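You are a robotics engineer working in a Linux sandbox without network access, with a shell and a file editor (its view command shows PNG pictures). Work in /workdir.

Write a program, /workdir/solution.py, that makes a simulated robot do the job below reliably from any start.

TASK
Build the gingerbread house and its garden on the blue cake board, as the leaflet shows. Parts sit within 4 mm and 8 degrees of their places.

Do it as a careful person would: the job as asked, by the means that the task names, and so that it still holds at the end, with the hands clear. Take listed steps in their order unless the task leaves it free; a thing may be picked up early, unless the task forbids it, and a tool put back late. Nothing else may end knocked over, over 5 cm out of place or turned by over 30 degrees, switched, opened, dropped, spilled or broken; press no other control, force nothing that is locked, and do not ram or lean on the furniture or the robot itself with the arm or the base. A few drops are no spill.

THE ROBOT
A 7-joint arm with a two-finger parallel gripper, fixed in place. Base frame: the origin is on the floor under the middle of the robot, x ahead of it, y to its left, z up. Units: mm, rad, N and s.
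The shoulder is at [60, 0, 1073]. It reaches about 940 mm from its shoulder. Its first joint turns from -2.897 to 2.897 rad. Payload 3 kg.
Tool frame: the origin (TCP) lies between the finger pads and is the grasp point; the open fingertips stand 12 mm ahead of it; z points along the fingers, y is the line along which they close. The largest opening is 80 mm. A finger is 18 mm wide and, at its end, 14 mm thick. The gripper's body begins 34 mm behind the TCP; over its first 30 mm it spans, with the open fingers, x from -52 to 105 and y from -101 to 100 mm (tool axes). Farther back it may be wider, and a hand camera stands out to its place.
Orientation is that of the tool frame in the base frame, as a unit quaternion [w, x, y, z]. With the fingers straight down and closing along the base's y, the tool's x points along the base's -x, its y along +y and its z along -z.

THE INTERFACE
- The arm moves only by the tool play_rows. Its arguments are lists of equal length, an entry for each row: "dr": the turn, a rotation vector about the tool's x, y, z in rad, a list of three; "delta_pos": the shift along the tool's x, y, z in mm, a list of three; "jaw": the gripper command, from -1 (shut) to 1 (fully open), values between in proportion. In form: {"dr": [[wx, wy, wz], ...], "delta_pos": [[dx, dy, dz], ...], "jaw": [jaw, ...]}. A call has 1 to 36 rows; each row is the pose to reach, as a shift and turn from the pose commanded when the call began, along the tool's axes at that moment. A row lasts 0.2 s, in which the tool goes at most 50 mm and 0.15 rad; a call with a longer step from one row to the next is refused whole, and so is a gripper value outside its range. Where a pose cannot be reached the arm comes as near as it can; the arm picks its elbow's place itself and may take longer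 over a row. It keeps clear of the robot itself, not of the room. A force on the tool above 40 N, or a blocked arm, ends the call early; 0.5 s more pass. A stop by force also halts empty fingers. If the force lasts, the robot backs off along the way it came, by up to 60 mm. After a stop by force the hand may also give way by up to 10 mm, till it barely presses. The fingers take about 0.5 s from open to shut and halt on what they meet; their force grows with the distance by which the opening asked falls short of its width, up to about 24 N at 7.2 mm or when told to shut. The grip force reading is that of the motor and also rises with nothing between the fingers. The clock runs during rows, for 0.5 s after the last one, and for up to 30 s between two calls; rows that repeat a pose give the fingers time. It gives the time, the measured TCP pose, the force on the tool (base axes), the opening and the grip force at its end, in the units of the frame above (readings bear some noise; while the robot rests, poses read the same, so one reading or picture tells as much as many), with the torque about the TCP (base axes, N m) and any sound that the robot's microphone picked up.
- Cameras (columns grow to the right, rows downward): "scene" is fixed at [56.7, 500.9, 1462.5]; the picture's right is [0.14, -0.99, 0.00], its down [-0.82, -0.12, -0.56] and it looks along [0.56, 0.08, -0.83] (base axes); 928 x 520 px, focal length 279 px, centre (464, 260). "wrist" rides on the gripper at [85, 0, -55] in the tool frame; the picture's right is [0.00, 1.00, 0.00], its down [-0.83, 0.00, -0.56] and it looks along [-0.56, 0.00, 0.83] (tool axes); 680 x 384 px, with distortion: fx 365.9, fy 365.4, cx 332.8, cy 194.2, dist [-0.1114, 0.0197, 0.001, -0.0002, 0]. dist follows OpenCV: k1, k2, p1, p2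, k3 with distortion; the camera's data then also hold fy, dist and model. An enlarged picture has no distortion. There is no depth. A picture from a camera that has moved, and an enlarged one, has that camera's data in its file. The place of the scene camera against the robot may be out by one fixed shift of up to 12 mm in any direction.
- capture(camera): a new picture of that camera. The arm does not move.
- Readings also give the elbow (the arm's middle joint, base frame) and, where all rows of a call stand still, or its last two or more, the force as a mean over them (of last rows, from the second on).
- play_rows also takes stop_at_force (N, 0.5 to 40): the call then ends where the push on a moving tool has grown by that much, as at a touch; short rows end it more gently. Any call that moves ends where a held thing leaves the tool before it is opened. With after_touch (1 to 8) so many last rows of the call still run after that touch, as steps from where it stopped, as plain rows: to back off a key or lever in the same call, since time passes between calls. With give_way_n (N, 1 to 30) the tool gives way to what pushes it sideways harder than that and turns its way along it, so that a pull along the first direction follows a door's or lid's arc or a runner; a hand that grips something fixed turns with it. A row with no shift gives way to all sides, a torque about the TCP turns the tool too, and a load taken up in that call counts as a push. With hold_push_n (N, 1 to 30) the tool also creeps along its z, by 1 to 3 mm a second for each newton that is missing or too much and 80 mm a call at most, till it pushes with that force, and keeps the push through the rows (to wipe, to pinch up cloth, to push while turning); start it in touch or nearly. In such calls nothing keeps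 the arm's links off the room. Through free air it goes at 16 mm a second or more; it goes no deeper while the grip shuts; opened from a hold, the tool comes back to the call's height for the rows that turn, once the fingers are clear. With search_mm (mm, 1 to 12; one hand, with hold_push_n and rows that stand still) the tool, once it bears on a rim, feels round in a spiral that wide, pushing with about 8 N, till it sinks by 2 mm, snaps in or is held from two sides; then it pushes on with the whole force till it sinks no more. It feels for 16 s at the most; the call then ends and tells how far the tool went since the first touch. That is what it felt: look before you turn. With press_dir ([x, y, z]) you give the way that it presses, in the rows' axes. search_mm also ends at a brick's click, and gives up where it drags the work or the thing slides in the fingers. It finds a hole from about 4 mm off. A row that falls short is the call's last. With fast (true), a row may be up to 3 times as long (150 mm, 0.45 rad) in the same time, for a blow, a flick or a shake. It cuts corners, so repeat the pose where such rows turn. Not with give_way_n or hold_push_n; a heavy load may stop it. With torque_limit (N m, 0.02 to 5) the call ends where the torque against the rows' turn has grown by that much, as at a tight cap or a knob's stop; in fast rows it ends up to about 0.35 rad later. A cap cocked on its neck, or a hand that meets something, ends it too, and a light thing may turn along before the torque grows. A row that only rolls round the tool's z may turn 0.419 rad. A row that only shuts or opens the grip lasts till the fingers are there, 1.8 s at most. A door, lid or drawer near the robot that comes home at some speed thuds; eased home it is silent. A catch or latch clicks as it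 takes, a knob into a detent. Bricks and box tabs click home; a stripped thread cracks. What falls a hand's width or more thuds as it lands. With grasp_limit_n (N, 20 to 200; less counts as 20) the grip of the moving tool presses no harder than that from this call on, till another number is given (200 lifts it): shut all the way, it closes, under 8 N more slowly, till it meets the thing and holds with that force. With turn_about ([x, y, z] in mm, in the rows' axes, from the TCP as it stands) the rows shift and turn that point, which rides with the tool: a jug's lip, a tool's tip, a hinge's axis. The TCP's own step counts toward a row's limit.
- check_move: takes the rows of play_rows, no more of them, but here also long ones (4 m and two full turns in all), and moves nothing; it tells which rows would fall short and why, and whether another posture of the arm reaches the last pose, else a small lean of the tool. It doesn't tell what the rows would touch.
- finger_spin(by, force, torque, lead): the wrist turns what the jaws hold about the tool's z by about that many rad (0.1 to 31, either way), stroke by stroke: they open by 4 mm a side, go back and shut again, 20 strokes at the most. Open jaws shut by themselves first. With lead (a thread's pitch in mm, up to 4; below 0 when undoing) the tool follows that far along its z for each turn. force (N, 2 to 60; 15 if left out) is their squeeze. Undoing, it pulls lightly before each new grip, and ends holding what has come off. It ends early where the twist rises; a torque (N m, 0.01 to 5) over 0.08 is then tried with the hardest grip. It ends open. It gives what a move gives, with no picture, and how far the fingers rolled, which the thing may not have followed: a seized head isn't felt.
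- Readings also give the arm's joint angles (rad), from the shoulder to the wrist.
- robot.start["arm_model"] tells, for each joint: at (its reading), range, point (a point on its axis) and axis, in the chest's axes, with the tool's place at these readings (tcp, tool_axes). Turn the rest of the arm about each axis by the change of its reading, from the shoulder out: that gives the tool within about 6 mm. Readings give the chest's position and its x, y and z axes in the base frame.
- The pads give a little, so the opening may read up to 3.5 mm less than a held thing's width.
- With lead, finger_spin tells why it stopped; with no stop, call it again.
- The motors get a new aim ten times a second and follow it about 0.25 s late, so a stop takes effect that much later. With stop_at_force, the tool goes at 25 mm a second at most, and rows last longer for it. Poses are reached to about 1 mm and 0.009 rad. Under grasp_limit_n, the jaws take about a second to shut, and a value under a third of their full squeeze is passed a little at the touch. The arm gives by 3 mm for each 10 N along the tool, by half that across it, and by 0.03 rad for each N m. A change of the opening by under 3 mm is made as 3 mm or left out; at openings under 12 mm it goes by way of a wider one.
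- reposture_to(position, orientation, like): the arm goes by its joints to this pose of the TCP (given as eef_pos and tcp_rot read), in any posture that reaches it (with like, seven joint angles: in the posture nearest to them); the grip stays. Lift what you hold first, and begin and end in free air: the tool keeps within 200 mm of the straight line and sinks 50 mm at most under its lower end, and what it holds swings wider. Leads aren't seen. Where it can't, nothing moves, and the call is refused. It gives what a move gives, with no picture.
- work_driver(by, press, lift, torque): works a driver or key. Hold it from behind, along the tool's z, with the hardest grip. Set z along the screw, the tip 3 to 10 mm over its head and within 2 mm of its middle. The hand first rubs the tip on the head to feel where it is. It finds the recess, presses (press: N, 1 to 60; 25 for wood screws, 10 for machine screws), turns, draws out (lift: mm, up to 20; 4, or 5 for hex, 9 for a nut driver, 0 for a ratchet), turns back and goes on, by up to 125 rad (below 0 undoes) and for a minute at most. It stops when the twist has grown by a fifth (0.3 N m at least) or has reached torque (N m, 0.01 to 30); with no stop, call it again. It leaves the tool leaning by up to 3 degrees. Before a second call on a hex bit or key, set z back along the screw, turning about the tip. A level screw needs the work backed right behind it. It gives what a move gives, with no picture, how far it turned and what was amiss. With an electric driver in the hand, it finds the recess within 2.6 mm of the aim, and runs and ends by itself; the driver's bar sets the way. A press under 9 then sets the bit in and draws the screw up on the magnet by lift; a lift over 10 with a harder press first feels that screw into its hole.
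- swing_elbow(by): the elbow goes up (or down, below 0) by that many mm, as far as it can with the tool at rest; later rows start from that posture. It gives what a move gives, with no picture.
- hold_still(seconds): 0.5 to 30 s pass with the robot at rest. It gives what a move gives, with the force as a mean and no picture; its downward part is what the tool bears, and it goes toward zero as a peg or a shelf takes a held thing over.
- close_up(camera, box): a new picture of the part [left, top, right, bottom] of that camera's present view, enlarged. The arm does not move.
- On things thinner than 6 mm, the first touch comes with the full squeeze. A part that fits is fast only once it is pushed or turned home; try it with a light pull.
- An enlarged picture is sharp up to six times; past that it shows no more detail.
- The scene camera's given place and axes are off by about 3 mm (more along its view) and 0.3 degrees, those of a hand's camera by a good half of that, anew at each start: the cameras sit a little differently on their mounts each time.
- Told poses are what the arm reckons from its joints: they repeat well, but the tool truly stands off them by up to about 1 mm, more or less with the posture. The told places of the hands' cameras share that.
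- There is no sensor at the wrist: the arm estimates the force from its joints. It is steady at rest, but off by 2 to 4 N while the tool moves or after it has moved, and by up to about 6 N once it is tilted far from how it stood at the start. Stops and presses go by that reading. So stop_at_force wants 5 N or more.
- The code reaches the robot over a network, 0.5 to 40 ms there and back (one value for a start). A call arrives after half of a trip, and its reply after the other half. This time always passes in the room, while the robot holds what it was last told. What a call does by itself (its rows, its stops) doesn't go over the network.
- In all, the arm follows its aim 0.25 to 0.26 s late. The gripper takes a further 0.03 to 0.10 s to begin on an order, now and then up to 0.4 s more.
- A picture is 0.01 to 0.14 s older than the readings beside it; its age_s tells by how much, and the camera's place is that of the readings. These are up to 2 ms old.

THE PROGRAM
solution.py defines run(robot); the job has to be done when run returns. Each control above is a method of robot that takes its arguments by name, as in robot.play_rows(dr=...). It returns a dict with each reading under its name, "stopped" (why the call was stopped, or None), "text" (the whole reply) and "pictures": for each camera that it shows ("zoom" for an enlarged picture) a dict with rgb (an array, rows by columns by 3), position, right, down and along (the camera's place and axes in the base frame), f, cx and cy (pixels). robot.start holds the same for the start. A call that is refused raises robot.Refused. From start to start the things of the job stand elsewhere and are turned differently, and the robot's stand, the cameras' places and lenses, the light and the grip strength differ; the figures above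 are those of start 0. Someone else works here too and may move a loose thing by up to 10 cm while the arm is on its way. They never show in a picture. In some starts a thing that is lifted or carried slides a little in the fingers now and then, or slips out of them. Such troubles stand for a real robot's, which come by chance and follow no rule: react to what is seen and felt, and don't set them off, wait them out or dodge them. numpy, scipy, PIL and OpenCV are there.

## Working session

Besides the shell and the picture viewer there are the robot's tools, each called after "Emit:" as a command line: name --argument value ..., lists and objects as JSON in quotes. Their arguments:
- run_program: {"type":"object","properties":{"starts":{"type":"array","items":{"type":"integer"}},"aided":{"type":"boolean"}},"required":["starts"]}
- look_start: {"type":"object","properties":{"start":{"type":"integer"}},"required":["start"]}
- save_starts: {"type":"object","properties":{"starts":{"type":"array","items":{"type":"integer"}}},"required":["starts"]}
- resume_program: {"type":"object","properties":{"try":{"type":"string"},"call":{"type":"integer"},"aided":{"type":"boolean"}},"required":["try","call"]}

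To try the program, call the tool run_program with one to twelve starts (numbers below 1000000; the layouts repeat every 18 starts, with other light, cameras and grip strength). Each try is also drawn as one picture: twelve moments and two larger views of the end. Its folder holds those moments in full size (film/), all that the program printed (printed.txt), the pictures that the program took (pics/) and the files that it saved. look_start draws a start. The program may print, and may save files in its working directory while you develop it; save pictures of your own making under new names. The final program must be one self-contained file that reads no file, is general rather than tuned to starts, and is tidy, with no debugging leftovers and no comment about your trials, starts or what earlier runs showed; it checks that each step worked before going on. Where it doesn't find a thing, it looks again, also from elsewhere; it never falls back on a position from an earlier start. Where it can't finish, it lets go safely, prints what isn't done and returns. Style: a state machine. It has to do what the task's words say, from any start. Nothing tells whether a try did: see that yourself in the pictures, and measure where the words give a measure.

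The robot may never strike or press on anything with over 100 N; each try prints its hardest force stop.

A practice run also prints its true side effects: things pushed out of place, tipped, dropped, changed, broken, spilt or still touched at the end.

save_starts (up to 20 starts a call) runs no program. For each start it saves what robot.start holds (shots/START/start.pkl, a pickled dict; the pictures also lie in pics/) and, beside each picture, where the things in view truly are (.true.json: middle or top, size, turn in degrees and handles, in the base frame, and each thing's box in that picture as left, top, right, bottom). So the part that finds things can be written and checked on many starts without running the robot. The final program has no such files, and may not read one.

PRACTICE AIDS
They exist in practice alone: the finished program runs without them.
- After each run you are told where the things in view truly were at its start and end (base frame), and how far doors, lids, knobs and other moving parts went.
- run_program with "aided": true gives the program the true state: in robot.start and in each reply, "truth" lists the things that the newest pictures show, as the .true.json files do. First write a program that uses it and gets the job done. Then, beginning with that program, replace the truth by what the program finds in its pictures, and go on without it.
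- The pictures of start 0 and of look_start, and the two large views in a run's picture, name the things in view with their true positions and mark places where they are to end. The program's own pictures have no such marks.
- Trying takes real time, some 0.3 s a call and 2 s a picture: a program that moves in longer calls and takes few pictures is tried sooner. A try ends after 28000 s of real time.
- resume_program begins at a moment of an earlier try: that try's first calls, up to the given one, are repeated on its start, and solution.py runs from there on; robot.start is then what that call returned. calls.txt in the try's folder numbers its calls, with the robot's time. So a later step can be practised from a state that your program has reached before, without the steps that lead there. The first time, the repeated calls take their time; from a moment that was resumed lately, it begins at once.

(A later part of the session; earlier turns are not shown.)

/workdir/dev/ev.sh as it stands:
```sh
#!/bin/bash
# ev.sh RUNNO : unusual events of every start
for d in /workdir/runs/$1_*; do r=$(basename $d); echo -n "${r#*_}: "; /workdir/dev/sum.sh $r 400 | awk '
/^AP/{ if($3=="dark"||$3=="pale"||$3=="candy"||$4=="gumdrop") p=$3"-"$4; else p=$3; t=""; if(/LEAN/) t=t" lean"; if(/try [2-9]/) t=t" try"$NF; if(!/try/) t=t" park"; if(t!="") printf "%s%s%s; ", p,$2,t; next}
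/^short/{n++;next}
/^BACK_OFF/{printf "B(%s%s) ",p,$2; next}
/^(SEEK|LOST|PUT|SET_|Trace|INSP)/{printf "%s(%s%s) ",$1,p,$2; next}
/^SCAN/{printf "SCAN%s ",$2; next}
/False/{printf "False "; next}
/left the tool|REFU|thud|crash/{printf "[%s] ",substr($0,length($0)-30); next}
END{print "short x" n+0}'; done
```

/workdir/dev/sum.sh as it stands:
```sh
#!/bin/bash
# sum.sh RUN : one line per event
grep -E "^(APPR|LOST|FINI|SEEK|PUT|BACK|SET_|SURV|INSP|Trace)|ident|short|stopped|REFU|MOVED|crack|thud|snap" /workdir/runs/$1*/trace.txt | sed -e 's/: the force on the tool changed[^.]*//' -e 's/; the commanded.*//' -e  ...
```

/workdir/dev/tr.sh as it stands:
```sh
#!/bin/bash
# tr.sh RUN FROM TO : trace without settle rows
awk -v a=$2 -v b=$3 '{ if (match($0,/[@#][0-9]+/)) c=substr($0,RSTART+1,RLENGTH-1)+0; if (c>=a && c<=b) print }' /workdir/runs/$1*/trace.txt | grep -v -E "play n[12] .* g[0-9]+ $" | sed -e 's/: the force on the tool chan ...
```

Emit:
run_program --starts '[201,213,215,216,218,219,220,221,222,223,224,225]' --aided true

```text
start 201: the program ran to its end; ended at 1319 s after 849 calls; force stops 0; side effects: none; picture: runs/043_start201/film.png
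truly, at the start (base frame, mm): cake board middle [477.0, 347.0, 754.0], turned -44.0 degrees; gingerbread gable middle [325.0, 592.0, 802.0], turned -44.0 degrees; gingerbread wall middle [233.0, 607.0, 779.0], turned -44.0 degrees; gingerbread roof middle [706.0, 198.0, 757.0], turned -50.0 degrees; dark tree biscuit middle [142.0, 548.0, 785.0], turned -44.0 degrees; pale tree biscuit middle [179.0, 586.0, 789.0], turned -44.0 degrees; fence wafer middle [105.0, 510.0, 767.0], turned -44.0 degrees; candy stick middle [263.0, 431.0, 778.0], turned -44.0 degrees; gingerbread gable middle [333.0, 658.0, 802.0], turned -44.0 degrees; gingerbread wall middle [314.0, 529.0, 779.0], turned -44.0 degrees; gingerbread roof middle [777.0, 114.0, 757.0], turned -50.0 degrees; dark tree biscuit middle [207.0, 485.0, 785.0], turned -44.0 degrees; pale tree biscuit middle [244.0, 523.0, 789.0], turned -44.0 degrees; fence wafer middle [170.0, 447.0, 767.0], turned -44.0 degrees; candy stick middle [300.0, 469.0, 778.0], turned -44.0 degrees; chocolate door middle [226.0, 393.0, 773.0], turned -44.0 degrees
truly, at the end (base frame, mm): cake board middle [477.0, 347.0, 754.0], turned -44.0 degrees; gingerbread gable middle [476.0, 346.0, 806.0], turned -44.0 degrees; gingerbread roof middle [535.0, 347.0, 843.0], turned -44.0 degrees; dark tree biscuit middle [536.0, 255.0, 789.0], turned -134.0 degrees; pale tree biscuit middle [536.0, 255.0, 793.0], turned 136.0 degrees; fence wafer middle [470.0, 227.0, 771.0], turned 136.0 degrees; candy stick middle [431.0, 264.0, 782.0], turned -176.0 degrees; gingerbread gable middle [534.0, 406.0, 806.0], turned -44.0 degrees; gingerbread wall middle [543.0, 340.0, 783.0], turned -134.0 degrees; gingerbread roof middle [474.0, 405.0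, 843.0], turned 136.0 degrees; dark tree biscuit middle [382.0, 403.0, 789.0], turned 46.0 degrees; pale tree biscuit middle [382.0, 403.0, 793.0], turned 136.0 degrees; fence wafer middle [357.0, 336.0, 771.0], turned 136.0 degrees; candy stick middle [396.0, 298.0, 782.0], turned 1.0 degrees; chocolate door middle [462.0, 331.0, 777.0], turned 136.0 degrees; biscuit chimney middle [505.0, 376.0, 877.0], turned -44.0 degrees
The house and its garden are built.
real 3086 s, sim 1319 s, calls 849

start 213: the program ran to its end; ended at 1345 s after 879 calls; force stops 0; side effects: none; picture: runs/043_start213/film.png
truly, at the start (base frame, mm): cake board middle [440.0, 515.0, 754.0], turned -43.0 degrees; gingerbread gable middle [295.0, 756.0, 802.0], turned -47.0 degrees; gingerbread wall middle [205.0, 775.0, 779.0], turned -47.0 degrees; gingerbread roof middle [691.0, 378.0, 757.0], turned -43.0 degrees; dark tree biscuit middle [111.0, 719.0, 785.0], turned -47.0 degrees; pale tree biscuit middle [150.0, 756.0, 789.0], turned -47.0 degrees; fence wafer middle [73.0, 683.0, 767.0], turned -47.0 degrees; candy stick middle [227.0, 597.0, 778.0], turned -47.0 degrees; gingerbread gable middle [306.0, 821.0, 802.0], turned -47.0 degrees; gingerbread wall middle [282.0, 693.0, 779.0], turned -47.0 degrees; gingerbread roof middle [771.0, 303.0, 757.0], turned -43.0 degrees; dark tree biscuit middle [173.0, 654.0, 785.0], turned -47.0 degrees; pale tree biscuit middle [211.0, 690.0, 789.0], turned -47.0 degrees; fence wafer middle [135.0, 617.0, 767.0], turned -47.0 degrees; candy stick middle [265.0, 634.0, 778.0], turned -47.0 degrees; chocolate door middle [188.0, 561.0, 773.0], turned -47.0 degrees
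truly, at the end (base frame, mm): cake board middle [440.0, 515.0, 754.0], turned -43.0 degrees; gingerbread gable middle [439.0, 514.0, 806.0], turned -43.0 degrees; gingerbread wall middle [430.0, 580.0, 783.0], turned 47.0 degrees; gingerbread roof middle [499.0, 516.0, 843.0], turned -44.0 degrees; dark tree biscuit middle [346.0, 570.0, 789.0], turned -133.0 degrees; pale tree biscuit middle [346.0, 570.0, 793.0], turned -43.0 degrees; fence wafer middle [433.0, 395.0, 771.0], turned 136.0 degrees; candy stick middle [395.0, 431.0, 782.0], turned -156.0 degrees; gingerbread gable middle [497.0, 575.0, 806.0], turned -44.0 degrees; gingerbread roof middle [438.0, 574.0, 843.0], turned 136.0 degrees; dark tree biscuit middle [501.0, 423.0, 789.0], turned -133.0 degrees; pale tree biscuit middle [502.0, 423.0, 793.0], turned -43.0 degrees; fence wafer middle [321.0, 502.0, 771.0], turned 136.0 degrees; candy stick middle [360.0, 465.0, 782.0], turned 114.0 degrees; chocolate door middle [426.0, 499.0, 777.0], turned 136.0 degrees; biscuit chimney middle [469.0, 545.0, 877.0], turned 136.0 degrees
The house and its garden are built.
real 3130 s, sim 1345 s, calls 879

start 215: the program ran to its end; ended at 1318 s after 833 calls; force stops 0; side effects: none; picture: runs/043_start215/film.png
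truly, at the start (base frame, mm): cake board middle [517.0, 428.0, 754.0], turned -40.0 degrees; gingerbread gable middle [324.0, 662.0, 802.0], turned -44.0 degrees; gingerbread wall middle [233.0, 677.0, 779.0], turned -44.0 degrees; gingerbread roof middle [725.0, 263.0, 757.0], turned -50.0 degrees; dark tree biscuit middle [142.0, 618.0, 785.0], turned -44.0 degrees; pale tree biscuit middle [179.0, 656.0, 789.0], turned -44.0 degrees; fence wafer middle [105.0, 580.0, 767.0], turned -44.0 degrees; candy stick middle [262.0, 500.0, 778.0], turned -44.0 degrees; gingerbread gable middle [333.0, 727.0, 802.0], turned -44.0 degrees; gingerbread wall middle [313.0, 599.0, 779.0], turned -44.0 degrees; gingerbread roof middle [796.0, 179.0, 757.0], turned -50.0 degrees; dark tree biscuit middle [206.0, 555.0, 785.0], turned -44.0 degrees; pale tree biscuit middle [243.0, 593.0, 789.0], turned -44.0 degrees; fence wafer middle [169.0, 517.0, 767.0], turned -44.0 degrees; candy stick middle [299.0, 538.0, 778.0], turned -44.0 degrees; chocolate door middle [225.0, 463.0, 773.0], turned -44.0 degrees
truly, at the end (base frame, mm): cake board middle [517.0, 428.0, 754.0], turned -40.0 degrees; gingerbread gable middle [516.0, 427.0, 806.0], turned -40.0 degrees; gingerbread wall middle [504.0, 492.0, 783.0], turned -130.0 degrees; gingerbread roof middle [575.0, 431.0, 843.0], turned -40.0 degrees; dark tree biscuit middle [419.0, 478.0, 789.0], turned 50.0 degrees; pale tree biscuit middle [419.0, 479.0, 793.0], turned 138.0 degrees; fence wafer middle [517.0, 307.0, 771.0], turned 140.0 degrees; candy stick middle [476.0, 342.0, 782.0], turned -108.0 degrees; gingerbread gable middle [570.0, 491.0, 806.0], turned -40.0 degrees; gingerbread roof middle [511.0, 486.0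, 843.0], turned 140.0 degrees; dark tree biscuit middle [582.0, 339.0, 789.0], turned -131.0 degrees; pale tree biscuit middle [582.0, 339.0, 793.0], turned 139.0 degrees; fence wafer middle [398.0, 409.0, 771.0], turned 140.0 degrees; candy stick middle [439.0, 374.0, 782.0], turned 117.0 degrees; chocolate door middle [503.0, 412.0, 777.0], turned 140.0 degrees; biscuit chimney middle [543.0, 458.0, 877.0], turned -40.0 degrees
The house and its garden are built.
real 3049 s, sim 1318 s, calls 833

start 216: the program ran to its end; ended at 1278 s after 846 calls; force stops 0; side effects: none; picture: runs/043_start216/film.png
truly, at the start (base frame, mm): cake board middle [362.0, 427.0, 754.0], turned -51.0 degrees; gingerbread gable middle [189.0, 648.0, 802.0], turned -45.0 degrees; gingerbread wall middle [98.0, 665.0, 779.0], turned -45.0 degrees; gingerbread roof middle [551.0, 262.0, 757.0], turned -43.0 degrees; dark tree biscuit middle [6.0, 607.0, 785.0], turned -45.0 degrees; pale tree biscuit middle [43.0, 644.0, 789.0], turned -45.0 degrees; fence wafer middle [-32.0, 569.0, 767.0], turned -45.0 degrees; candy stick middle [124.0, 488.0, 778.0], turned -45.0 degrees; gingerbread gable middle [198.0, 714.0, 802.0], turned -45.0 degrees; gingerbread wall middle [177.0, 585.0, 779.0], turned -45.0 degrees; gingerbread roof middle [631.0, 187.0, 757.0], turned -43.0 degrees; dark tree biscuit middle [69.0, 543.0, 785.0], turned -45.0 degrees; pale tree biscuit middle [107.0, 581.0, 789.0], turned -45.0 degrees; fence wafer middle [32.0, 506.0, 767.0], turned -45.0 degrees; candy stick middle [162.0, 525.0, 778.0], turned -45.0 degrees; chocolate door middle [87.0, 450.0, 773.0], turned -45.0 degrees
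truly, at the end (base frame, mm): cake board middle [362.0, 427.0, 754.0], turned -51.0 degrees; gingerbread gable middle [361.0, 426.0, 806.0], turned -51.0 degrees; gingerbread roof middle [367.0, 485.0, 843.0], turned 129.0 degrees; dark tree biscuit middle [275.0, 495.0, 789.0], turned 39.0 degrees; pale tree biscuit middle [275.0, 495.0, 793.0], turned -51.0 degrees; fence wafer middle [242.0, 430.0, 771.0], turned -51.0 degrees; candy stick middle [275.0, 388.0, 782.0], turned 106.0 degrees; gingerbread gable middle [427.0, 478.0, 806.0], turned -51.0 degrees; gingerbread roof middle [420.0, 419.0, 843.0], turned -51.0 degrees; dark tree biscuit middle [410.0, 328.0, 789.0], turned -141.0 degrees; pale tree biscuit middle [410.0, 328.0, 793.0], turned 129.0 degrees; fence wafer middle [339.0, 309.0, 771.0], turned 129.0 degrees; candy stick middle [306.0, 350.0, 782.0], turned -6.0 degrees; chocolate door middle [346.0, 413.0, 777.0], turned 129.0 degrees; biscuit chimney middle [394.0, 452.0, 877.0], turned -51.0 degrees; gumdrop middle [294.0, 430.0, 765.0], turned -39.0 degrees
The house and its garden are built.
real 3038 s, sim 1278 s, calls 846

start 218: the program ran to its end; ended at 1461 s after 929 calls; force stops 0; side effects: none; picture: runs/043_start218/film.png
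truly, at the start (base frame, mm): cake board middle [502.0, 350.0, 754.0], turned -53.0 degrees; gingerbread gable middle [330.0, 578.0, 802.0], turned -48.0 degrees; gingerbread wall middle [239.0, 598.0, 779.0], turned -48.0 degrees; gingerbread roof middle [718.0, 219.0, 757.0], turned -43.0 degrees; dark tree biscuit middle [145.0, 544.0, 785.0], turned -48.0 degrees; pale tree biscuit middle [184.0, 580.0, 789.0], turned -48.0 degrees; fence wafer middle [106.0, 508.0, 767.0], turned -48.0 degrees; candy stick middle [259.0, 420.0, 778.0], turned -48.0 degrees; gingerbread gable middle [342.0, 643.0, 802.0], turned -48.0 degrees; gingerbread wall middle [315.0, 515.0, 779.0], turned -48.0 degrees; gingerbread roof middle [798.0, 144.0, 757.0], turned -43.0 degrees; dark tree biscuit middle [206.0, 478.0, 785.0], turned -48.0 degrees; pale tree biscuit middle [245.0, 513.0, 789.0], turned -48.0 degrees; fence wafer middle [167.0, 442.0, 767.0], turned -48.0 degrees; candy stick middle [298.0, 456.0, 778.0], turned -48.0 degrees; chocolate door middle [219.0, 384.0, 773.0], turned -48.0 degrees
truly, at the end (base frame, mm): cake board middle [502.0, 350.0, 754.0], turned -53.0 degrees; gingerbread gable middle [500.0, 349.0, 806.0], turned -53.0 degrees; gingerbread wall middle [502.0, 415.0, 783.0], turned -143.0 degrees; gingerbread roof middle [560.0, 341.0, 843.0], turned -53.0 degrees; dark tree biscuit middle [547.0, 249.0, 789.0], turned -143.0 degrees; pale tree biscuit middle [547.0, 249.0, 793.0], turned 127.0 degrees; fence wafer middle [382.0, 357.0, 771.0], turned 127.0 degrees; candy stick middle [414.0, 313.0, 782.0], turned -51.0 degrees; gingerbread gable middle [567.0, 399.0, 806.0], turned -53.0 degrees; gingerbread roof middle [508.0, 407.0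, 843.0], turned 127.0 degrees; dark tree biscuit middle [417.0, 420.0, 789.0], turned 37.0 degrees; pale tree biscuit middle [416.0, 420.0, 793.0], turned 127.0 degrees; fence wafer middle [475.0, 232.0, 771.0], turned 127.0 degrees; candy stick middle [443.0, 275.0, 782.0], turned -144.0 degrees; chocolate door middle [485.0, 337.0, 777.0], turned 127.0 degrees; biscuit chimney middle [534.0, 374.0, 877.0], turned 127.0 degrees
The house and its garden are built.
real 3441 s, sim 1461 s, calls 929

start 219: the program ran to its end; ended at 1272 s after 815 calls; force stops 0; side effects: none; picture: runs/043_start219/film.png
truly, at the start (base frame, mm): cake board middle [477.0, 347.0, 754.0], turned -44.0 degrees; gingerbread gable middle [325.0, 592.0, 802.0], turned -44.0 degrees; gingerbread wall middle [233.0, 607.0, 779.0], turned -44.0 degrees; gingerbread roof middle [706.0, 198.0, 757.0], turned -50.0 degrees; dark tree biscuit middle [142.0, 548.0, 785.0], turned -44.0 degrees; pale tree biscuit middle [179.0, 586.0, 789.0], turned -44.0 degrees; fence wafer middle [105.0, 510.0, 767.0], turned -44.0 degrees; candy stick middle [263.0, 431.0, 778.0], turned -44.0 degrees; gingerbread gable middle [333.0, 658.0, 802.0], turned -44.0 degrees; gingerbread wall middle [314.0, 529.0, 779.0], turned -44.0 degrees; gingerbread roof middle [777.0, 114.0, 757.0], turned -50.0 degrees; dark tree biscuit middle [207.0, 485.0, 785.0], turned -44.0 degrees; pale tree biscuit middle [244.0, 523.0, 789.0], turned -44.0 degrees; fence wafer middle [170.0, 447.0, 767.0], turned -44.0 degrees; candy stick middle [300.0, 469.0, 778.0], turned -44.0 degrees; chocolate door middle [226.0, 393.0, 773.0], turned -44.0 degrees
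truly, at the end (base frame, mm): cake board middle [477.0, 347.0, 754.0], turned -44.0 degrees; gingerbread gable middle [476.0, 346.0, 806.0], turned -44.0 degrees; gingerbread wall middle [468.0, 412.0, 783.0], turned -134.0 degrees; gingerbread roof middle [535.0, 347.0, 843.0], turned -44.0 degrees; dark tree biscuit middle [537.0, 256.0, 789.0], turned -134.0 degrees; pale tree biscuit middle [383.0, 403.0, 793.0], turned 136.0 degrees; fence wafer middle [470.0, 227.0, 771.0], turned 136.0 degrees; candy stick middle [431.0, 264.0, 782.0], turned -69.0 degrees; gingerbread gable middle [534.0, 406.0, 806.0], turned -44.0 degrees; gingerbread roof middle [476.0, 406.0, 843.0], turned 136.0 degrees; dark tree biscuit middle [383.0, 403.0, 789.0], turned 46.0 degrees; pale tree biscuit middle [537.0, 257.0, 793.0], turned 136.0 degrees; fence wafer middle [357.0, 336.0, 771.0], turned 136.0 degrees; candy stick middle [397.0, 298.0, 782.0], turned -1.0 degrees; chocolate door middle [463.0, 332.0, 777.0], turned 136.0 degrees; biscuit chimney middle [505.0, 376.0, 877.0], turned -44.0 degrees
The house and its garden are built.
real 3009 s, sim 1272 s, calls 815

start 220: the program ran to its end; ended at 2378 s after 1606 calls; force stops 0; side effects: none; picture: runs/043_start220/film.png
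truly, at the start (base frame, mm): cake board middle [397.0, 374.0, 754.0], turned -44.0 degrees; gingerbread gable middle [260.0, 662.0, 802.0], turned -49.0 degrees; gingerbread wall middle [170.0, 685.0, 779.0], turned -49.0 degrees; gingerbread roof middle [647.0, 283.0, 757.0], turned -43.0 degrees; dark tree biscuit middle [74.0, 634.0, 785.0], turned -49.0 degrees; pale tree biscuit middle [114.0, 668.0, 789.0], turned -49.0 degrees; fence wafer middle [34.0, 599.0, 767.0], turned -49.0 degrees; candy stick middle [185.0, 507.0, 778.0], turned -49.0 degrees; gingerbread gable middle [274.0, 727.0, 802.0], turned -49.0 degrees; gingerbread wall middle [244.0, 600.0, 779.0], turned -49.0 degrees; gingerbread roof middle [727.0, 208.0, 757.0], turned -43.0 degrees; dark tree biscuit middle [133.0, 566.0, 785.0], turned -49.0 degrees; pale tree biscuit middle [173.0, 600.0, 789.0], turned -49.0 degrees; fence wafer middle [93.0, 531.0, 767.0], turned -49.0 degrees; candy stick middle [225.0, 541.0, 778.0], turned -49.0 degrees; chocolate door middle [144.0, 472.0, 773.0], turned -49.0 degrees
truly, at the end (base frame, mm): cake board middle [397.0, 374.0, 754.0], turned -44.0 degrees; gingerbread gable middle [396.0, 372.0, 806.0], turned -44.0 degrees; gingerbread wall middle [463.0, 367.0, 783.0], turned -134.0 degrees; gingerbread roof middle [455.0, 374.0, 843.0], turned -44.0 degrees; dark tree biscuit middle [303.0, 430.0, 789.0], turned 46.0 degrees; pale tree biscuit middle [457.0, 280.0, 793.0], turned -44.0 degrees; fence wafer middle [277.0, 361.0, 771.0], turned 136.0 degrees; candy stick middle [316.0, 324.0, 782.0], turned -37.0 degrees; gingerbread gable middle [454.0, 433.0, 806.0], turned -44.0 degrees; gingerbread roof middle [396.0, 433.0, 843.0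], turned 136.0 degrees; dark tree biscuit middle [457.0, 281.0, 789.0], turned -134.0 degrees; pale tree biscuit middle [303.0, 430.0, 793.0], turned 136.0 degrees; fence wafer middle [390.0, 253.0, 771.0], turned 136.0 degrees; candy stick middle [351.0, 291.0, 782.0], turned -88.0 degrees; chocolate door middle [382.0, 358.0, 777.0], turned 136.0 degrees; biscuit chimney middle [426.0, 403.0, 877.0], turned 136.0 degrees
The house and its garden are built.
real 5441 s, sim 2378 s, calls 1606

start 221: the program ran to its end; ended at 1265 s after 808 calls; force stops 0; side effects: none; picture: runs/043_start221/film.png
truly, at the start (base frame, mm): cake board middle [506.0, 340.0, 754.0], turned -39.0 degrees; gingerbread gable middle [330.0, 578.0, 802.0], turned -45.0 degrees; gingerbread wall middle [239.0, 594.0, 779.0], turned -45.0 degrees; gingerbread roof middle [710.0, 194.0, 757.0], turned -48.0 degrees; dark tree biscuit middle [147.0, 536.0, 785.0], turned -45.0 degrees; pale tree biscuit middle [185.0, 573.0, 789.0], turned -45.0 degrees; fence wafer middle [110.0, 499.0, 767.0], turned -45.0 degrees; candy stick middle [266.0, 417.0, 778.0], turned -45.0 degrees; gingerbread gable middle [339.0, 643.0, 802.0], turned -45.0 degrees; gingerbread wall middle [318.0, 515.0, 779.0], turned -45.0 degrees; gingerbread roof middle [783.0, 112.0, 757.0], turned -48.0 degrees; dark tree biscuit middle [211.0, 472.0, 785.0], turned -45.0 degrees; pale tree biscuit middle [248.0, 510.0, 789.0], turned -45.0 degrees; fence wafer middle [173.0, 435.0, 767.0], turned -45.0 degrees; candy stick middle [303.0, 455.0, 778.0], turned -45.0 degrees; chocolate door middle [228.0, 380.0, 773.0], turned -45.0 degrees
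truly, at the end (base frame, mm): cake board middle [506.0, 340.0, 754.0], turned -39.0 degrees; gingerbread gable middle [505.0, 339.0, 806.0], turned -39.0 degrees; gingerbread roof middle [564.0, 345.0, 843.0], turned -39.0 degrees; dark tree biscuit middle [573.0, 252.0, 789.0], turned -129.0 degrees; pale tree biscuit middle [573.0, 252.0, 793.0], turned 140.0 degrees; fence wafer middle [507.0, 219.0, 771.0], turned 141.0 degrees; candy stick middle [467.0, 254.0, 782.0], turned -107.0 degrees; gingerbread gable middle [558.0, 403.0, 806.0], turned -39.0 degrees; gingerbread roof middle [500.0, 398.0, 843.0], turned 141.0 degrees; dark tree biscuit middle [407.0, 388.0, 789.0], turned 51.0 degrees; pale tree biscuit middle [407.0, 389.0, 793.0], turned 141.0 degrees; fence wafer middle [387.0, 318.0, 771.0], turned 141.0 degrees; candy stick middle [429.0, 284.0, 782.0], turned -106.0 degrees; chocolate door middle [493.0, 323.0, 777.0], turned 141.0 degrees; biscuit chimney middle [531.0, 371.0, 877.0], turned 141.0 degrees; gumdrop middle [438.0, 329.0, 765.0], turned 12.0 degrees
The house and its garden are built.
real 2963 s, sim 1265 s, calls 808

start 222: the program ran to its end; ended at 1246 s after 811 calls; force stops 0; side effects: none; picture: runs/043_start222/film.png
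truly, at the start (base frame, mm): cake board middle [476.0, 472.0, 754.0], turned -47.0 degrees; gingerbread gable middle [331.0, 740.0, 802.0], turned -42.0 degrees; gingerbread wall middle [239.0, 751.0, 779.0], turned -42.0 degrees; gingerbread roof middle [708.0, 345.0, 757.0], turned -42.0 degrees; dark tree biscuit middle [151.0, 687.0, 785.0], turned -42.0 degrees; pale tree biscuit middle [186.0, 727.0, 789.0], turned -42.0 degrees; fence wafer middle [115.0, 648.0, 767.0], turned -42.0 degrees; candy stick middle [276.0, 576.0, 778.0], turned -42.0 degrees; gingerbread gable middle [336.0, 806.0, 802.0], turned -42.0 degrees; gingerbread wall middle [323.0, 676.0, 779.0], turned -42.0 degrees; gingerbread roof middle [789.0, 270.0, 757.0], turned -42.0 degrees; dark tree biscuit middle [218.0, 628.0, 785.0], turned -42.0 degrees; pale tree biscuit middle [253.0, 667.0, 789.0], turned -42.0 degrees; fence wafer middle [183.0, 588.0, 767.0], turned -42.0 degrees; candy stick middle [311.0, 615.0, 778.0], turned -42.0 degrees; chocolate door middle [241.0, 536.0, 773.0], turned -42.0 degrees
truly, at the end (base frame, mm): cake board middle [476.0, 472.0, 754.0], turned -47.0 degrees; gingerbread gable middle [474.0, 471.0, 806.0], turned -48.0 degrees; gingerbread wall middle [470.0, 538.0, 783.0], turned -137.0 degrees; gingerbread roof middle [534.0, 469.0, 843.0], turned -48.0 degrees; dark tree biscuit middle [385.0, 534.0, 789.0], turned 42.0 degrees; pale tree biscuit middle [385.0, 534.0, 793.0], turned -48.0 degrees; fence wafer middle [461.0, 352.0, 771.0], turned 133.0 degrees; candy stick middle [424.0, 392.0, 782.0], turned -138.0 degrees; gingerbread gable middle [536.0, 528.0, 806.0], turned -47.0 degrees; gingerbread roof middle [477.0, 531.0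, 843.0], turned 132.0 degrees; dark tree biscuit middle [530.0, 377.0, 789.0], turned -137.0 degrees; pale tree biscuit middle [530.0, 377.0, 793.0], turned -47.0 degrees; fence wafer middle [356.0, 467.0, 771.0], turned 133.0 degrees; candy stick middle [392.0, 428.0, 782.0], turned -2.0 degrees; chocolate door middle [460.0, 458.0, 777.0], turned 133.0 degrees; biscuit chimney middle [506.0, 500.0, 877.0], turned 132.0 degrees
The house and its garden are built.
real 2924 s, sim 1246 s, calls 811

start 223: the program ran to its end; ended at 1333 s after 841 calls; force stops 0; side effects: none; picture: runs/043_start223/film.png
truly, at the start (base frame, mm): cake board middle [491.0, 336.0, 754.0], turned -45.0 degrees; gingerbread gable middle [324.0, 587.0, 802.0], turned -49.0 degrees; gingerbread wall middle [234.0, 610.0, 779.0], turned -49.0 degrees; gingerbread roof middle [736.0, 202.0, 757.0], turned -50.0 degrees; dark tree biscuit middle [138.0, 559.0, 785.0], turned -49.0 degrees; pale tree biscuit middle [178.0, 594.0, 789.0], turned -49.0 degrees; fence wafer middle [98.0, 524.0, 767.0], turned -49.0 degrees; candy stick middle [248.0, 432.0, 778.0], turned -49.0 degrees; gingerbread gable middle [338.0, 652.0, 802.0], turned -49.0 degrees; gingerbread wall middle [307.0, 526.0, 779.0], turned -49.0 degrees; gingerbread roof middle [807.0, 118.0, 757.0], turned -50.0 degrees; dark tree biscuit middle [197.0, 491.0, 785.0], turned -49.0 degrees; pale tree biscuit middle [237.0, 526.0, 789.0], turned -49.0 degrees; fence wafer middle [157.0, 456.0, 767.0], turned -49.0 degrees; candy stick middle [288.0, 467.0, 778.0], turned -49.0 degrees; chocolate door middle [208.0, 397.0, 773.0], turned -49.0 degrees
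truly, at the end (base frame, mm): cake board middle [491.0, 336.0, 754.0], turned -45.0 degrees; gingerbread gable middle [490.0, 335.0, 806.0], turned -45.0 degrees; gingerbread wall middle [482.0, 400.0, 783.0], turned -135.0 degrees; gingerbread roof middle [550.0, 336.0, 843.0], turned -45.0 degrees; dark tree biscuit middle [549.0, 243.0, 789.0], turned -135.0 degrees; pale tree biscuit middle [398.0, 395.0, 793.0], turned 135.0 degrees; fence wafer middle [481.0, 216.0, 771.0], turned 135.0 degrees; candy stick middle [409.0, 289.0, 782.0], turned 69.0 degrees; gingerbread gable middle [549.0, 394.0, 806.0], turned -45.0 degrees; gingerbread roof middle [491.0, 395.0, 843.0], turned 135.0 degrees; dark tree biscuit middle [398.0, 395.0, 789.0], turned 45.0 degrees; pale tree biscuit middle [549.0, 243.0, 793.0], turned 135.0 degrees; fence wafer middle [371.0, 327.0, 771.0], turned 135.0 degrees; candy stick middle [443.0, 254.0, 782.0], turned -113.0 degrees; chocolate door middle [475.0, 321.0, 777.0], turned 135.0 degrees; biscuit chimney middle [520.0, 365.0, 877.0], turned 135.0 degrees
The house and its garden are built.
real 3134 s, sim 1333 s, calls 841

start 224: the program ran to its end; ended at 1263 s after 823 calls; force stops 1, the hardest at 40 N; side effects: none; picture: runs/043_start224/film.png
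truly, at the start (base frame, mm): cake board middle [464.0, 373.0, 754.0], turned 133.0 degrees; gingerbread gable middle [286.0, 636.0, 802.0], turned -38.0 degrees; gingerbread wall middle [194.0, 641.0, 779.0], turned -38.0 degrees; gingerbread roof middle [690.0, 232.0, 757.0], turned -51.0 degrees; dark tree biscuit middle [109.0, 573.0, 785.0], turned -38.0 degrees; pale tree biscuit middle [142.0, 614.0, 789.0], turned -38.0 degrees; fence wafer middle [77.0, 531.0, 767.0], turned -38.0 degrees; candy stick middle [241.0, 469.0, 778.0], turned -38.0 degrees; gingerbread gable middle [288.0, 702.0, 802.0], turned -38.0 degrees; gingerbread wall middle [282.0, 572.0, 779.0], turned -38.0 degrees; gingerbread roof middle [759.0, 146.0, 757.0], turned -51.0 degrees; dark tree biscuit middle [180.0, 517.0, 785.0], turned -38.0 degrees; pale tree biscuit middle [213.0, 559.0, 789.0], turned -38.0 degrees; fence wafer middle [147.0, 475.0, 767.0], turned -38.0 degrees; candy stick middle [274.0, 510.0, 778.0], turned -38.0 degrees; chocolate door middle [209.0, 427.0, 773.0], turned -38.0 degrees
truly, at the end (base frame, mm): cake board middle [464.0, 373.0, 754.0], turned 133.0 degrees; gingerbread gable middle [465.0, 375.0, 806.0], turned -47.0 degrees; gingerbread wall middle [400.0, 384.0, 783.0], turned -137.0 degrees; gingerbread roof middle [406.0, 377.0, 843.0], turned 133.0 degrees; dark tree biscuit middle [555.0, 312.0, 789.0], turned -138.0 degrees; pale tree biscuit middle [555.0, 311.0, 793.0], turned -48.0 degrees; fence wafer middle [584.0, 379.0, 771.0], turned 133.0 degrees; candy stick middle [516.0, 453.0, 782.0], turned 19.0 degrees; gingerbread gable middle [404.0, 318.0, 806.0], turned -47.0 degrees; gingerbread wall middle [470.0, 309.0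, 783.0], turned -137.0 degrees; gingerbread roof middle [463.0, 315.0, 843.0], turned -47.0 degrees; dark tree biscuit middle [410.0, 469.0, 789.0], turned 43.0 degrees; pale tree biscuit middle [410.0, 469.0, 793.0], turned -47.0 degrees; fence wafer middle [479.0, 494.0, 771.0], turned 133.0 degrees; candy stick middle [548.0, 418.0, 782.0], turned -47.0 degrees; chocolate door middle [480.0, 388.0, 777.0], turned -47.0 degrees
The house and its garden are built.
real 2948 s, sim 1263 s, calls 823

start 225: the program ran to its end; ended at 1243 s after 796 calls; force stops 0; side effects: none; picture: runs/043_start225/film.png
truly, at the start (base frame, mm): cake board middle [527.0, 301.0, 754.0], turned -45.0 degrees; gingerbread gable middle [366.0, 542.0, 802.0], turned -45.0 degrees; gingerbread wall middle [274.0, 559.0, 779.0], turned -45.0 degrees; gingerbread roof middle [752.0, 175.0, 757.0], turned -44.0 degrees; dark tree biscuit middle [182.0, 501.0, 785.0], turned -45.0 degrees; pale tree biscuit middle [220.0, 538.0, 789.0], turned -45.0 degrees; fence wafer middle [145.0, 463.0, 767.0], turned -45.0 degrees; candy stick middle [301.0, 382.0, 778.0], turned -45.0 degrees; gingerbread gable middle [375.0, 608.0, 802.0], turned -45.0 degrees; gingerbread wall middle [354.0, 479.0, 779.0], turned -45.0 degrees; gingerbread roof middle [772.0, 32.0, 757.0], turned -43.0 degrees; dark tree biscuit middle [246.0, 437.0, 785.0], turned -45.0 degrees; pale tree biscuit middle [284.0, 474.0, 789.0], turned -45.0 degrees; fence wafer middle [209.0, 400.0, 767.0], turned -45.0 degrees; candy stick middle [339.0, 419.0, 778.0], turned -45.0 degrees; chocolate door middle [264.0, 344.0, 773.0], turned -45.0 degrees
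truly, at the end (base frame, mm): cake board middle [527.0, 301.0, 754.0], turned -45.0 degrees; gingerbread gable middle [525.0, 299.0, 806.0], turned -45.0 degrees; gingerbread wall middle [519.0, 366.0, 783.0], turned -135.0 degrees; gingerbread roof middle [585.0, 300.0, 843.0], turned -45.0 degrees; dark tree biscuit middle [584.0, 207.0, 789.0], turned -135.0 degrees; pale tree biscuit middle [584.0, 208.0, 793.0], turned 135.0 degrees; fence wafer middle [517.0, 180.0, 771.0], turned 135.0 degrees; candy stick middle [444.0, 252.0, 782.0], turned -68.0 degrees; gingerbread gable middle [585.0, 359.0, 806.0], turned -45.0 degrees; gingerbread roof middle [525.0, 359.0, 843.0], turned 135.0 degrees; dark tree biscuit middle [433.0, 358.0, 789.0], turned 45.0 degrees; pale tree biscuit middle [433.0, 358.0, 793.0], turned 135.0 degrees; fence wafer middle [407.0, 291.0, 771.0], turned 135.0 degrees; candy stick middle [478.0, 218.0, 782.0], turned -68.0 degrees; chocolate door middle [511.0, 285.0, 777.0], turned 135.0 degrees; biscuit chimney middle [555.0, 329.0, 877.0], turned -45.0 degrees
The house and its garden are built.
real 2883 s, sim 1243 s, calls 796
```

```bash
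cd /workdir && dev/ev.sh 043; ./py audit.py 043 2>&1 | tail -30
```

```text
start201: B(gable@47) short x0
start213: gable@58 lean; SEEK(purple-gumdrop@521) purple-gumdrop@616 try2; B(purple-gumdrop@645) short x0
start215: SEEK(yellow-gumdrop@591) yellow-gumdrop@611 try2; short x0
start216: B(roof@284) B(roof@291) B(roof@300) short x5
start218: SEEK(roof@268) roof@289 try2; B(yellow-gumdrop@557) B(yellow-gumdrop@566) B(yellow-gumdrop@576) SEEK(yellow-gumdrop@596) yellow-gumdrop@695 try2; short x0
start219: B(dark-tree@356) short x0
start220: [5: the held thing left the tool] LOST(wall@110) SEEK(wall@112) B(wall@157) wall@184 try2; [7: the held thing left the tool] LOST(roof@286) SEEK(roof@288) roof@346 try2; B(orange-gumdrop@627) B(orange-gumdrop@636) SEEK(orange-gumdrop@658) B(yellow-gumdrop@708) B(yellow-gumdrop@717) SEEK(yellow-gumdrop@737) orange-gumdrop@798 park; SEEK(orange-gumdrop@836) orange-gumdrop@856 try3; yellow-gumdrop@897 park; yellow-gumdrop@933 try3; SEEK(yellow-gumdrop@971) yellow-gumdrop@990 try4; B(candy-stick@1216) B(candy-stick@1232) B(candy-stick@1243) B(candy-stick@1256) B(candy-stick@1266) B(candy-stick@1283) B(candy-stick@1293) B(candy-stick@1306) B(candy-stick@1318) B(candy-stick@1335) B(candy-stick@1348) B(candy-stick@1358) PUT_BACK(candy-stick@1359) B(candy-stick@1373) B(candy-stick@1387) B(candy-stick@1400) B(candy-stick@1413) B(candy-stick@1423) B(candy-stick@1440) B(candy-stick@1451) B(candy-stick@1462) B(candy-stick@1472) B(candy-stick@1489) False SEEK(candy-stick@1509) candy-stick@1528 park; candy-stick@1568 try3; short x0
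start221: B(gable@77) short x0
start222: gable@57 lean; B(wall@123) B(pale-tree@460) short x0
start223: [5: the held thing left the tool] LOST(wall@148) SEEK(wall@150) wall@169 try2; short x0
start224: short x0
start225: short x0
043_start201 chimney:UNSEEN; orange gumdrop:UNSEEN; purple gumdrop:UNSEEN; yellow gumdrop:UNSEEN
043_start213 chimney:UNSEEN; orange gumdrop:UNSEEN; purple gumdrop:UNSEEN; yellow gumdrop:UNSEEN
043_start215 chimney:UNSEEN; orange gumdrop:UNSEEN; purple gumdrop:UNSEEN; yellow gumdrop:UNSEEN
043_start216 chimney:UNSEEN; orange gumdrop:UNSEEN; purple gumdrop:UNSEEN; yellow gumdrop:UNSEEN
043_start218 chimney:UNSEEN; orange gumdrop:UNSEEN; purple gumdrop:UNSEEN; yellow gumdrop:UNSEEN
043_start219 chimney:UNSEEN; pale tree [-1.9, 1.6, 0.0] tilt 0 yaw -0; orange gumdrop:UNSEEN; purple gumdrop:UNSEEN; yellow gumdrop:UNSEEN
043_start220 chimney:UNSEEN; orange gumdrop:UNSEEN; purple gumdrop:UNSEEN; yellow gumdrop:UNSEEN
043_start221 chimney:UNSEEN; orange gumdrop:UNSEEN; purple gumdrop:UNSEEN; yellow gumdrop:UNSEEN
043_start222 roof [-1.9, 0.2, -0.6] tilt 0 yaw -1; chimney:UNSEEN; orange gumdrop:UNSEEN; purple gumdrop:UNSEEN; yellow gumdrop:UNSEEN
043_start223 chimney:UNSEEN; orange gumdrop:UNSEEN; purple gumdrop:UNSEEN; yellow gumdrop:UNSEEN
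043_start224 chimney:UNSEEN; orange gumdrop:UNSEEN; purple gumdrop:UNSEEN; yellow gumdrop:UNSEEN
043_start225 chimney:UNSEEN; orange gumdrop:UNSEEN; purple gumdrop:UNSEEN; yellow gumdrop:UNSEEN
```

```bash
cd /workdir && n=$(grep -E "passed its limit" runs/043_start224/trace.txt | sed -e 's/ *#\([0-9]*\).*/\1/'); echo $n; dev/tr.sh 043_start224 $((n-14)) $((n+8)); echo ------; dev/tr.sh 043_start220 1190 1270
```

```text
298
APPROACH @284 t479 real1255 chimney grip [0 0 33.5|0 0 180.0] open 40/40 try 1
   #285 play n3 d[0,0,0] f[-0.5,0.4,0.7] w39.0 g0 
   #287 play n26 d[-80.6,372.2,129.1] f[-1.5,2.3,0.7] w39.0 g0 
  fit chimney [288,289] 0.83 [1.0 0.7 -2.5|0.2 -0.1 0]
  fit chimney [288,289] 0.82 [0.3 -0.1 -0.2|0 0 0.1]
GRASP @289 t492 real1265 
   #290 play n3 d[1.3,-0.6,36.9] f[0.2,-0.2,0.4] w39.0 g0 
  fit chimney [291,292] 0.87 [-0.2 0.1 0|0 0 0]
  fit chimney [288,289,291,292] 0.85 [0.2 0 0.2|0.1 0 -0.1]
  fit chimney [288,289,291,292] 0.85 [0 -0.1 0|0 0 0.1]
   #293 play n12 d[0,0,34.8] f[1.1,2.3,0] w39.0 g0 
   #294 play n3 d[0,0,0] f[1.1,2.3,0.2] w30.1 g0 
   #295 play n3 d[0,0,0] f[1.4,2.6,0.6] w26.1 g0 
   #296 play n3 d[0,0,0] f[1.3,2.5,0.5] w35.0 g0 
   #297 play n3 d[0,0,0] f[1.3,2.6,0.5] w29.1 g0 
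   #298 play n3 d[0,0,0] f[-0.8,2.3,-0.6] w25.9 g4 stopped in row 1: the force on the tool passed its limit at 40 N (the readings are from a
LIFT @298 t502 real1285 
   #299 play n6 d[0,0,-16.0] f[0.9,1.3,-1.2] w25.9 g5 
   #300 play n5 d[0,0,-25.0] f[0.2,1.0,-2.5] w25.9 g4 
CARRY @300 t506 real1296 
   #302 play n20 d[-324.8,87.2,-101.2] f[-3.3,1.0,0.5] w25.9 g5 
  held chimney [303] as 0.92 best 0.93  
  fit board [303] 0.77 [-1.6 0.7 0.5|0 0 0.3] err[0.9,-0.8,1.2] 0 t0
INSERT @303 t510 real1315 
   #304 play n6 d[-0.1,0,21.3] f[-0.3,2.6,0.6] w25.9 g4 
  held chimney [305] as 0.91 best 0.91  
  fit board [305] 0.77 [0.2 0.1 0.6|0 0 0] err[0.6,-0.7,1.3] 0 t0
------
GRASP @1191 t1879 real4221 
   #1192 play n3 d[-14.0,0,33.1] f[0.9,-0.8,1.2] w25.7 g0 
  fit candy stick [1193,1194] 0.79 [-0.5 0.2 0|0 0 0] err[1.3,-0.7,0.6] -0 t0
   #1196 play n12 d[-13.5,0,30.4] f[-0.2,-1.0,0] w25.7 g0 
   #1197 play n3 d[0,0,0] f[-0.2,-1.0,0] w14.8 g0 
   #1198 play n3 d[0,0,0] f[-0.2,-1.0,0] w11.6 g17 
LIFT @1198 t1887 real4234 
   #1199 play n6 d[6.5,0,-14.6] f[1.7,-0.4,-1.5] w11.2 g15 
   #1200 play n5 d[10.1,0,-22.9] f[0.3,-0.9,-1.0] w11.2 g15 
CARRY @1200 t1890 real4242 
   #1202 play n23 d[-54.6,-90.1,-56.8] f[0.3,-0.9,-0.6] w11.2 g15 
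   #1203 play n22 d[74.1,-75.5,32.4] f[0.5,-0.2,0] w11.1 g15 
  held candy stick [1204,1205] as 0.57 best 0.64 MOVED [-1.8 0.2 3.6|-0.1 -2.5 -0.1]  err[-2.2,0.6,4.4] -0 t1
  fit board [1204] 0.72 [0.6 0 1.3|0 0 -0.1] err[1.4,-0.7,2.0] 0 t0
INSERT @1205 t1900 real4270 
   #1206 play n5 d[-6.7,0,15.2] f[0.9,-0.2,0.3] w11.1 g14 
  held candy stick [1207,1208] as 0.58 best 0.66 MOVED [-3.6 0.2 6.3|0 -2.4 0]  err[-3.8,0.9,-2.6] -1 t1
  fit board [1207] 0.69 [-0.8 0.2 0.8|0 0 0.1] err[1.0,0,1.5] 0 t0
   #1214 play n15 d[-10.2,0,18.6] f[0.3,-0.5,0.4] w11.1 g15 stopped in row 9
  held candy stick [1215,1216] as 0.47 best 0.53   err[-3.8,1.2,-2.9] 1 t6
  fit board [1215] 0.69 [-0.1 0 1.0|0 0 0] err[0.9,0.1,1.6] 0 t0
BACK_OFF @1216 t1911 real4298 
   #1217 play n6 d[10.3,0,-18.7] f[1.9,-0.9,-1.5] w11.1 g14 
   #1219 play n14 d[-9.6,0,17.5] f[-0.4,-0.8,1.6] w11.1 g14 
   #1220 play n3 d[4.1,0,-7.5] f[0.7,0.4,-1.3] w11.1 g15 
   #1221 play n6 d[9.8,-0.1,-17.8] f[2.8,0.6,-1.7] w11.1 g15 
  held candy stick [1222,1223] as 0.61 best 0.63   err[-3.9,0.4,-1.1] -0 t5
  fit board [1222] 0.75 [0.2 -0.3 0.8|0 -0.1 0] err[0.8,-0.2,1.4] 0 t0
INSERT @1223 t1921 real4324 
   #1224 play n6 d[-10.9,0.1,19.8] f[1.0,0,0.7] w11.1 g15 
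  held candy stick [1225,1226] as 0.59 best 0.61   err[-3.7,0.3,-1.6] 0 t5
  fit board [1225] 0.77 [-0.3 0.5 0.5|0 0 0] err[0.9,0.3,1.2] 0 t0
   #1230 play n14 d[-9.9,0,18.0] f[0.7,-0.7,1.6] w11.1 g15 stopped in row 6
  held candy stick [1231,1232] as 0.49 best 0.53   err[-3.4,0.5,-1.0] 0 t5
  fit board [1231] 0.70 [0.2 -0.1 1.0|0 0 0] err[1.0,0.1,1.7] 0 t0
BACK_OFF @1232 t1929 real4348 
   #1233 play n8 d[13.7,0,-25.0] f[-0.7,0.5,-2.6] w11.1 g15 
  held candy stick [1234,1235] as 0.60 best 0.62   err[-4.2,0.3,-1.7] 0 t5
  fit board [1234] 0.73 [0.1 0 1.1|0 0 0] err[1.0,0,1.8] 0 t0
INSERT @1235 t1932 real4358 
   #1236 play n6 d[-10.4,0,19.0] f[0.6,-0.4,0.2] w11.1 g14 
  held candy stick [1237,1238] as 0.56 best 0.58   err[-4.1,0.8,-1.6] 1 t5
  fit board [1237] 0.71 [-0.3 0.2 1.3|0 0 0] err[0.9,0.4,1.9] 0 t0
   #1241 play n14 d[-9.8,0.1,17.8] f[0.3,0.1,0.3] w11.1 g15 stopped in row 7
  held candy stick [1242,1243] as 0.49 best 0.50   err[-3.2,1.1,-1.0] 1 t5
  fit board [1242] 0.69 [0.2 -0.4 1.0|0 0 0] err[0.7,0,1.7] 0 t0
BACK_OFF @1243 t1940 real4378 
   #1244 play n8 d[13.8,-0.2,-25.0] f[1.3,0.5,-1.1] w11.1 g14 
  held candy stick [1245,1246] as 0.59 best 0.59   err[-3.5,0.8,-1.0] 1 t5
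  fit board [1245] 0.74 [0.1 0.2 0.8|0 0 0] err[1.0,0.1,1.4] 0 t0
INSERT @1246 t1943 real4388 
   #1247 play n6 d[-10.5,0.2,19.1] f[0.9,1.2,0.2] w11.1 g14 
  held candy stick [1248,1249] as 0.51 best 0.55   err[-3.4,1.0,-1.4] 1 t5
  fit board [1248] 0.71 [0 0 1.1|0 0 0] err[0.9,0.1,1.7] 0 t0
   #1254 play n14 d[-9.9,0.1,18.0] f[-0.6,-0.4,0.9] w11.1 g15 stopped in row 7
  held candy stick [1255,1256] as 0.52 best 0.57   err[-3.8,0.6,-1.4] 1 t5
  fit board [1255] 0.70 [-0.1 0 1.0|0 -0.1 0] err[0.9,0.2,1.6] 0 t0
BACK_OFF @1256 t1952 real4412 
   #1257 play n8 d[13.9,-0.2,-25.3] f[1.1,-0.4,-0.7] w11.1 g14 
  held candy stick [1258,1259] as 0.63 best 0.63   err[-3.4,1.3,-1.8] 0 t5
  fit board [1258] 0.74 [0.3 -0.4 1.0|0 -0.1 0] err[0.8,-0.4,1.7] 0 t0
INSERT @1259 t1955 real4426 
   #1260 play n6 d[-10.5,0.2,19.0] f[0.7,0.1,0.8] w11.1 g15 
  held candy stick [1261,1262] as 0.59 best 0.61   err[-3.3,0.9,-1.4] 1 t5
  fit board [1261] 0.71 [-0.1 0.3 0.9|0 0 0] err[1.0,-0.1,1.5] 0 t0
   #1264 play n14 d[-10.0,0,18.2] f[1.0,0.4,-0.2] w11.1 g15 stopped in row 8
  held candy stick [1265,1266] as 0.56 best 0.58   err[-3.4,1.2,-1.5] 0 t5
  fit board [1265] 0.69 [-0.2 -0.1 1.0|0 0 0] err[0.8,0,1.7] 0 t0
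BACK_OFF @1266 t1962 real4446 
   #1267 play n6 d[9.6,0,-17.6] f[0.8,0.6,-0.8] w11.1 g14 
```

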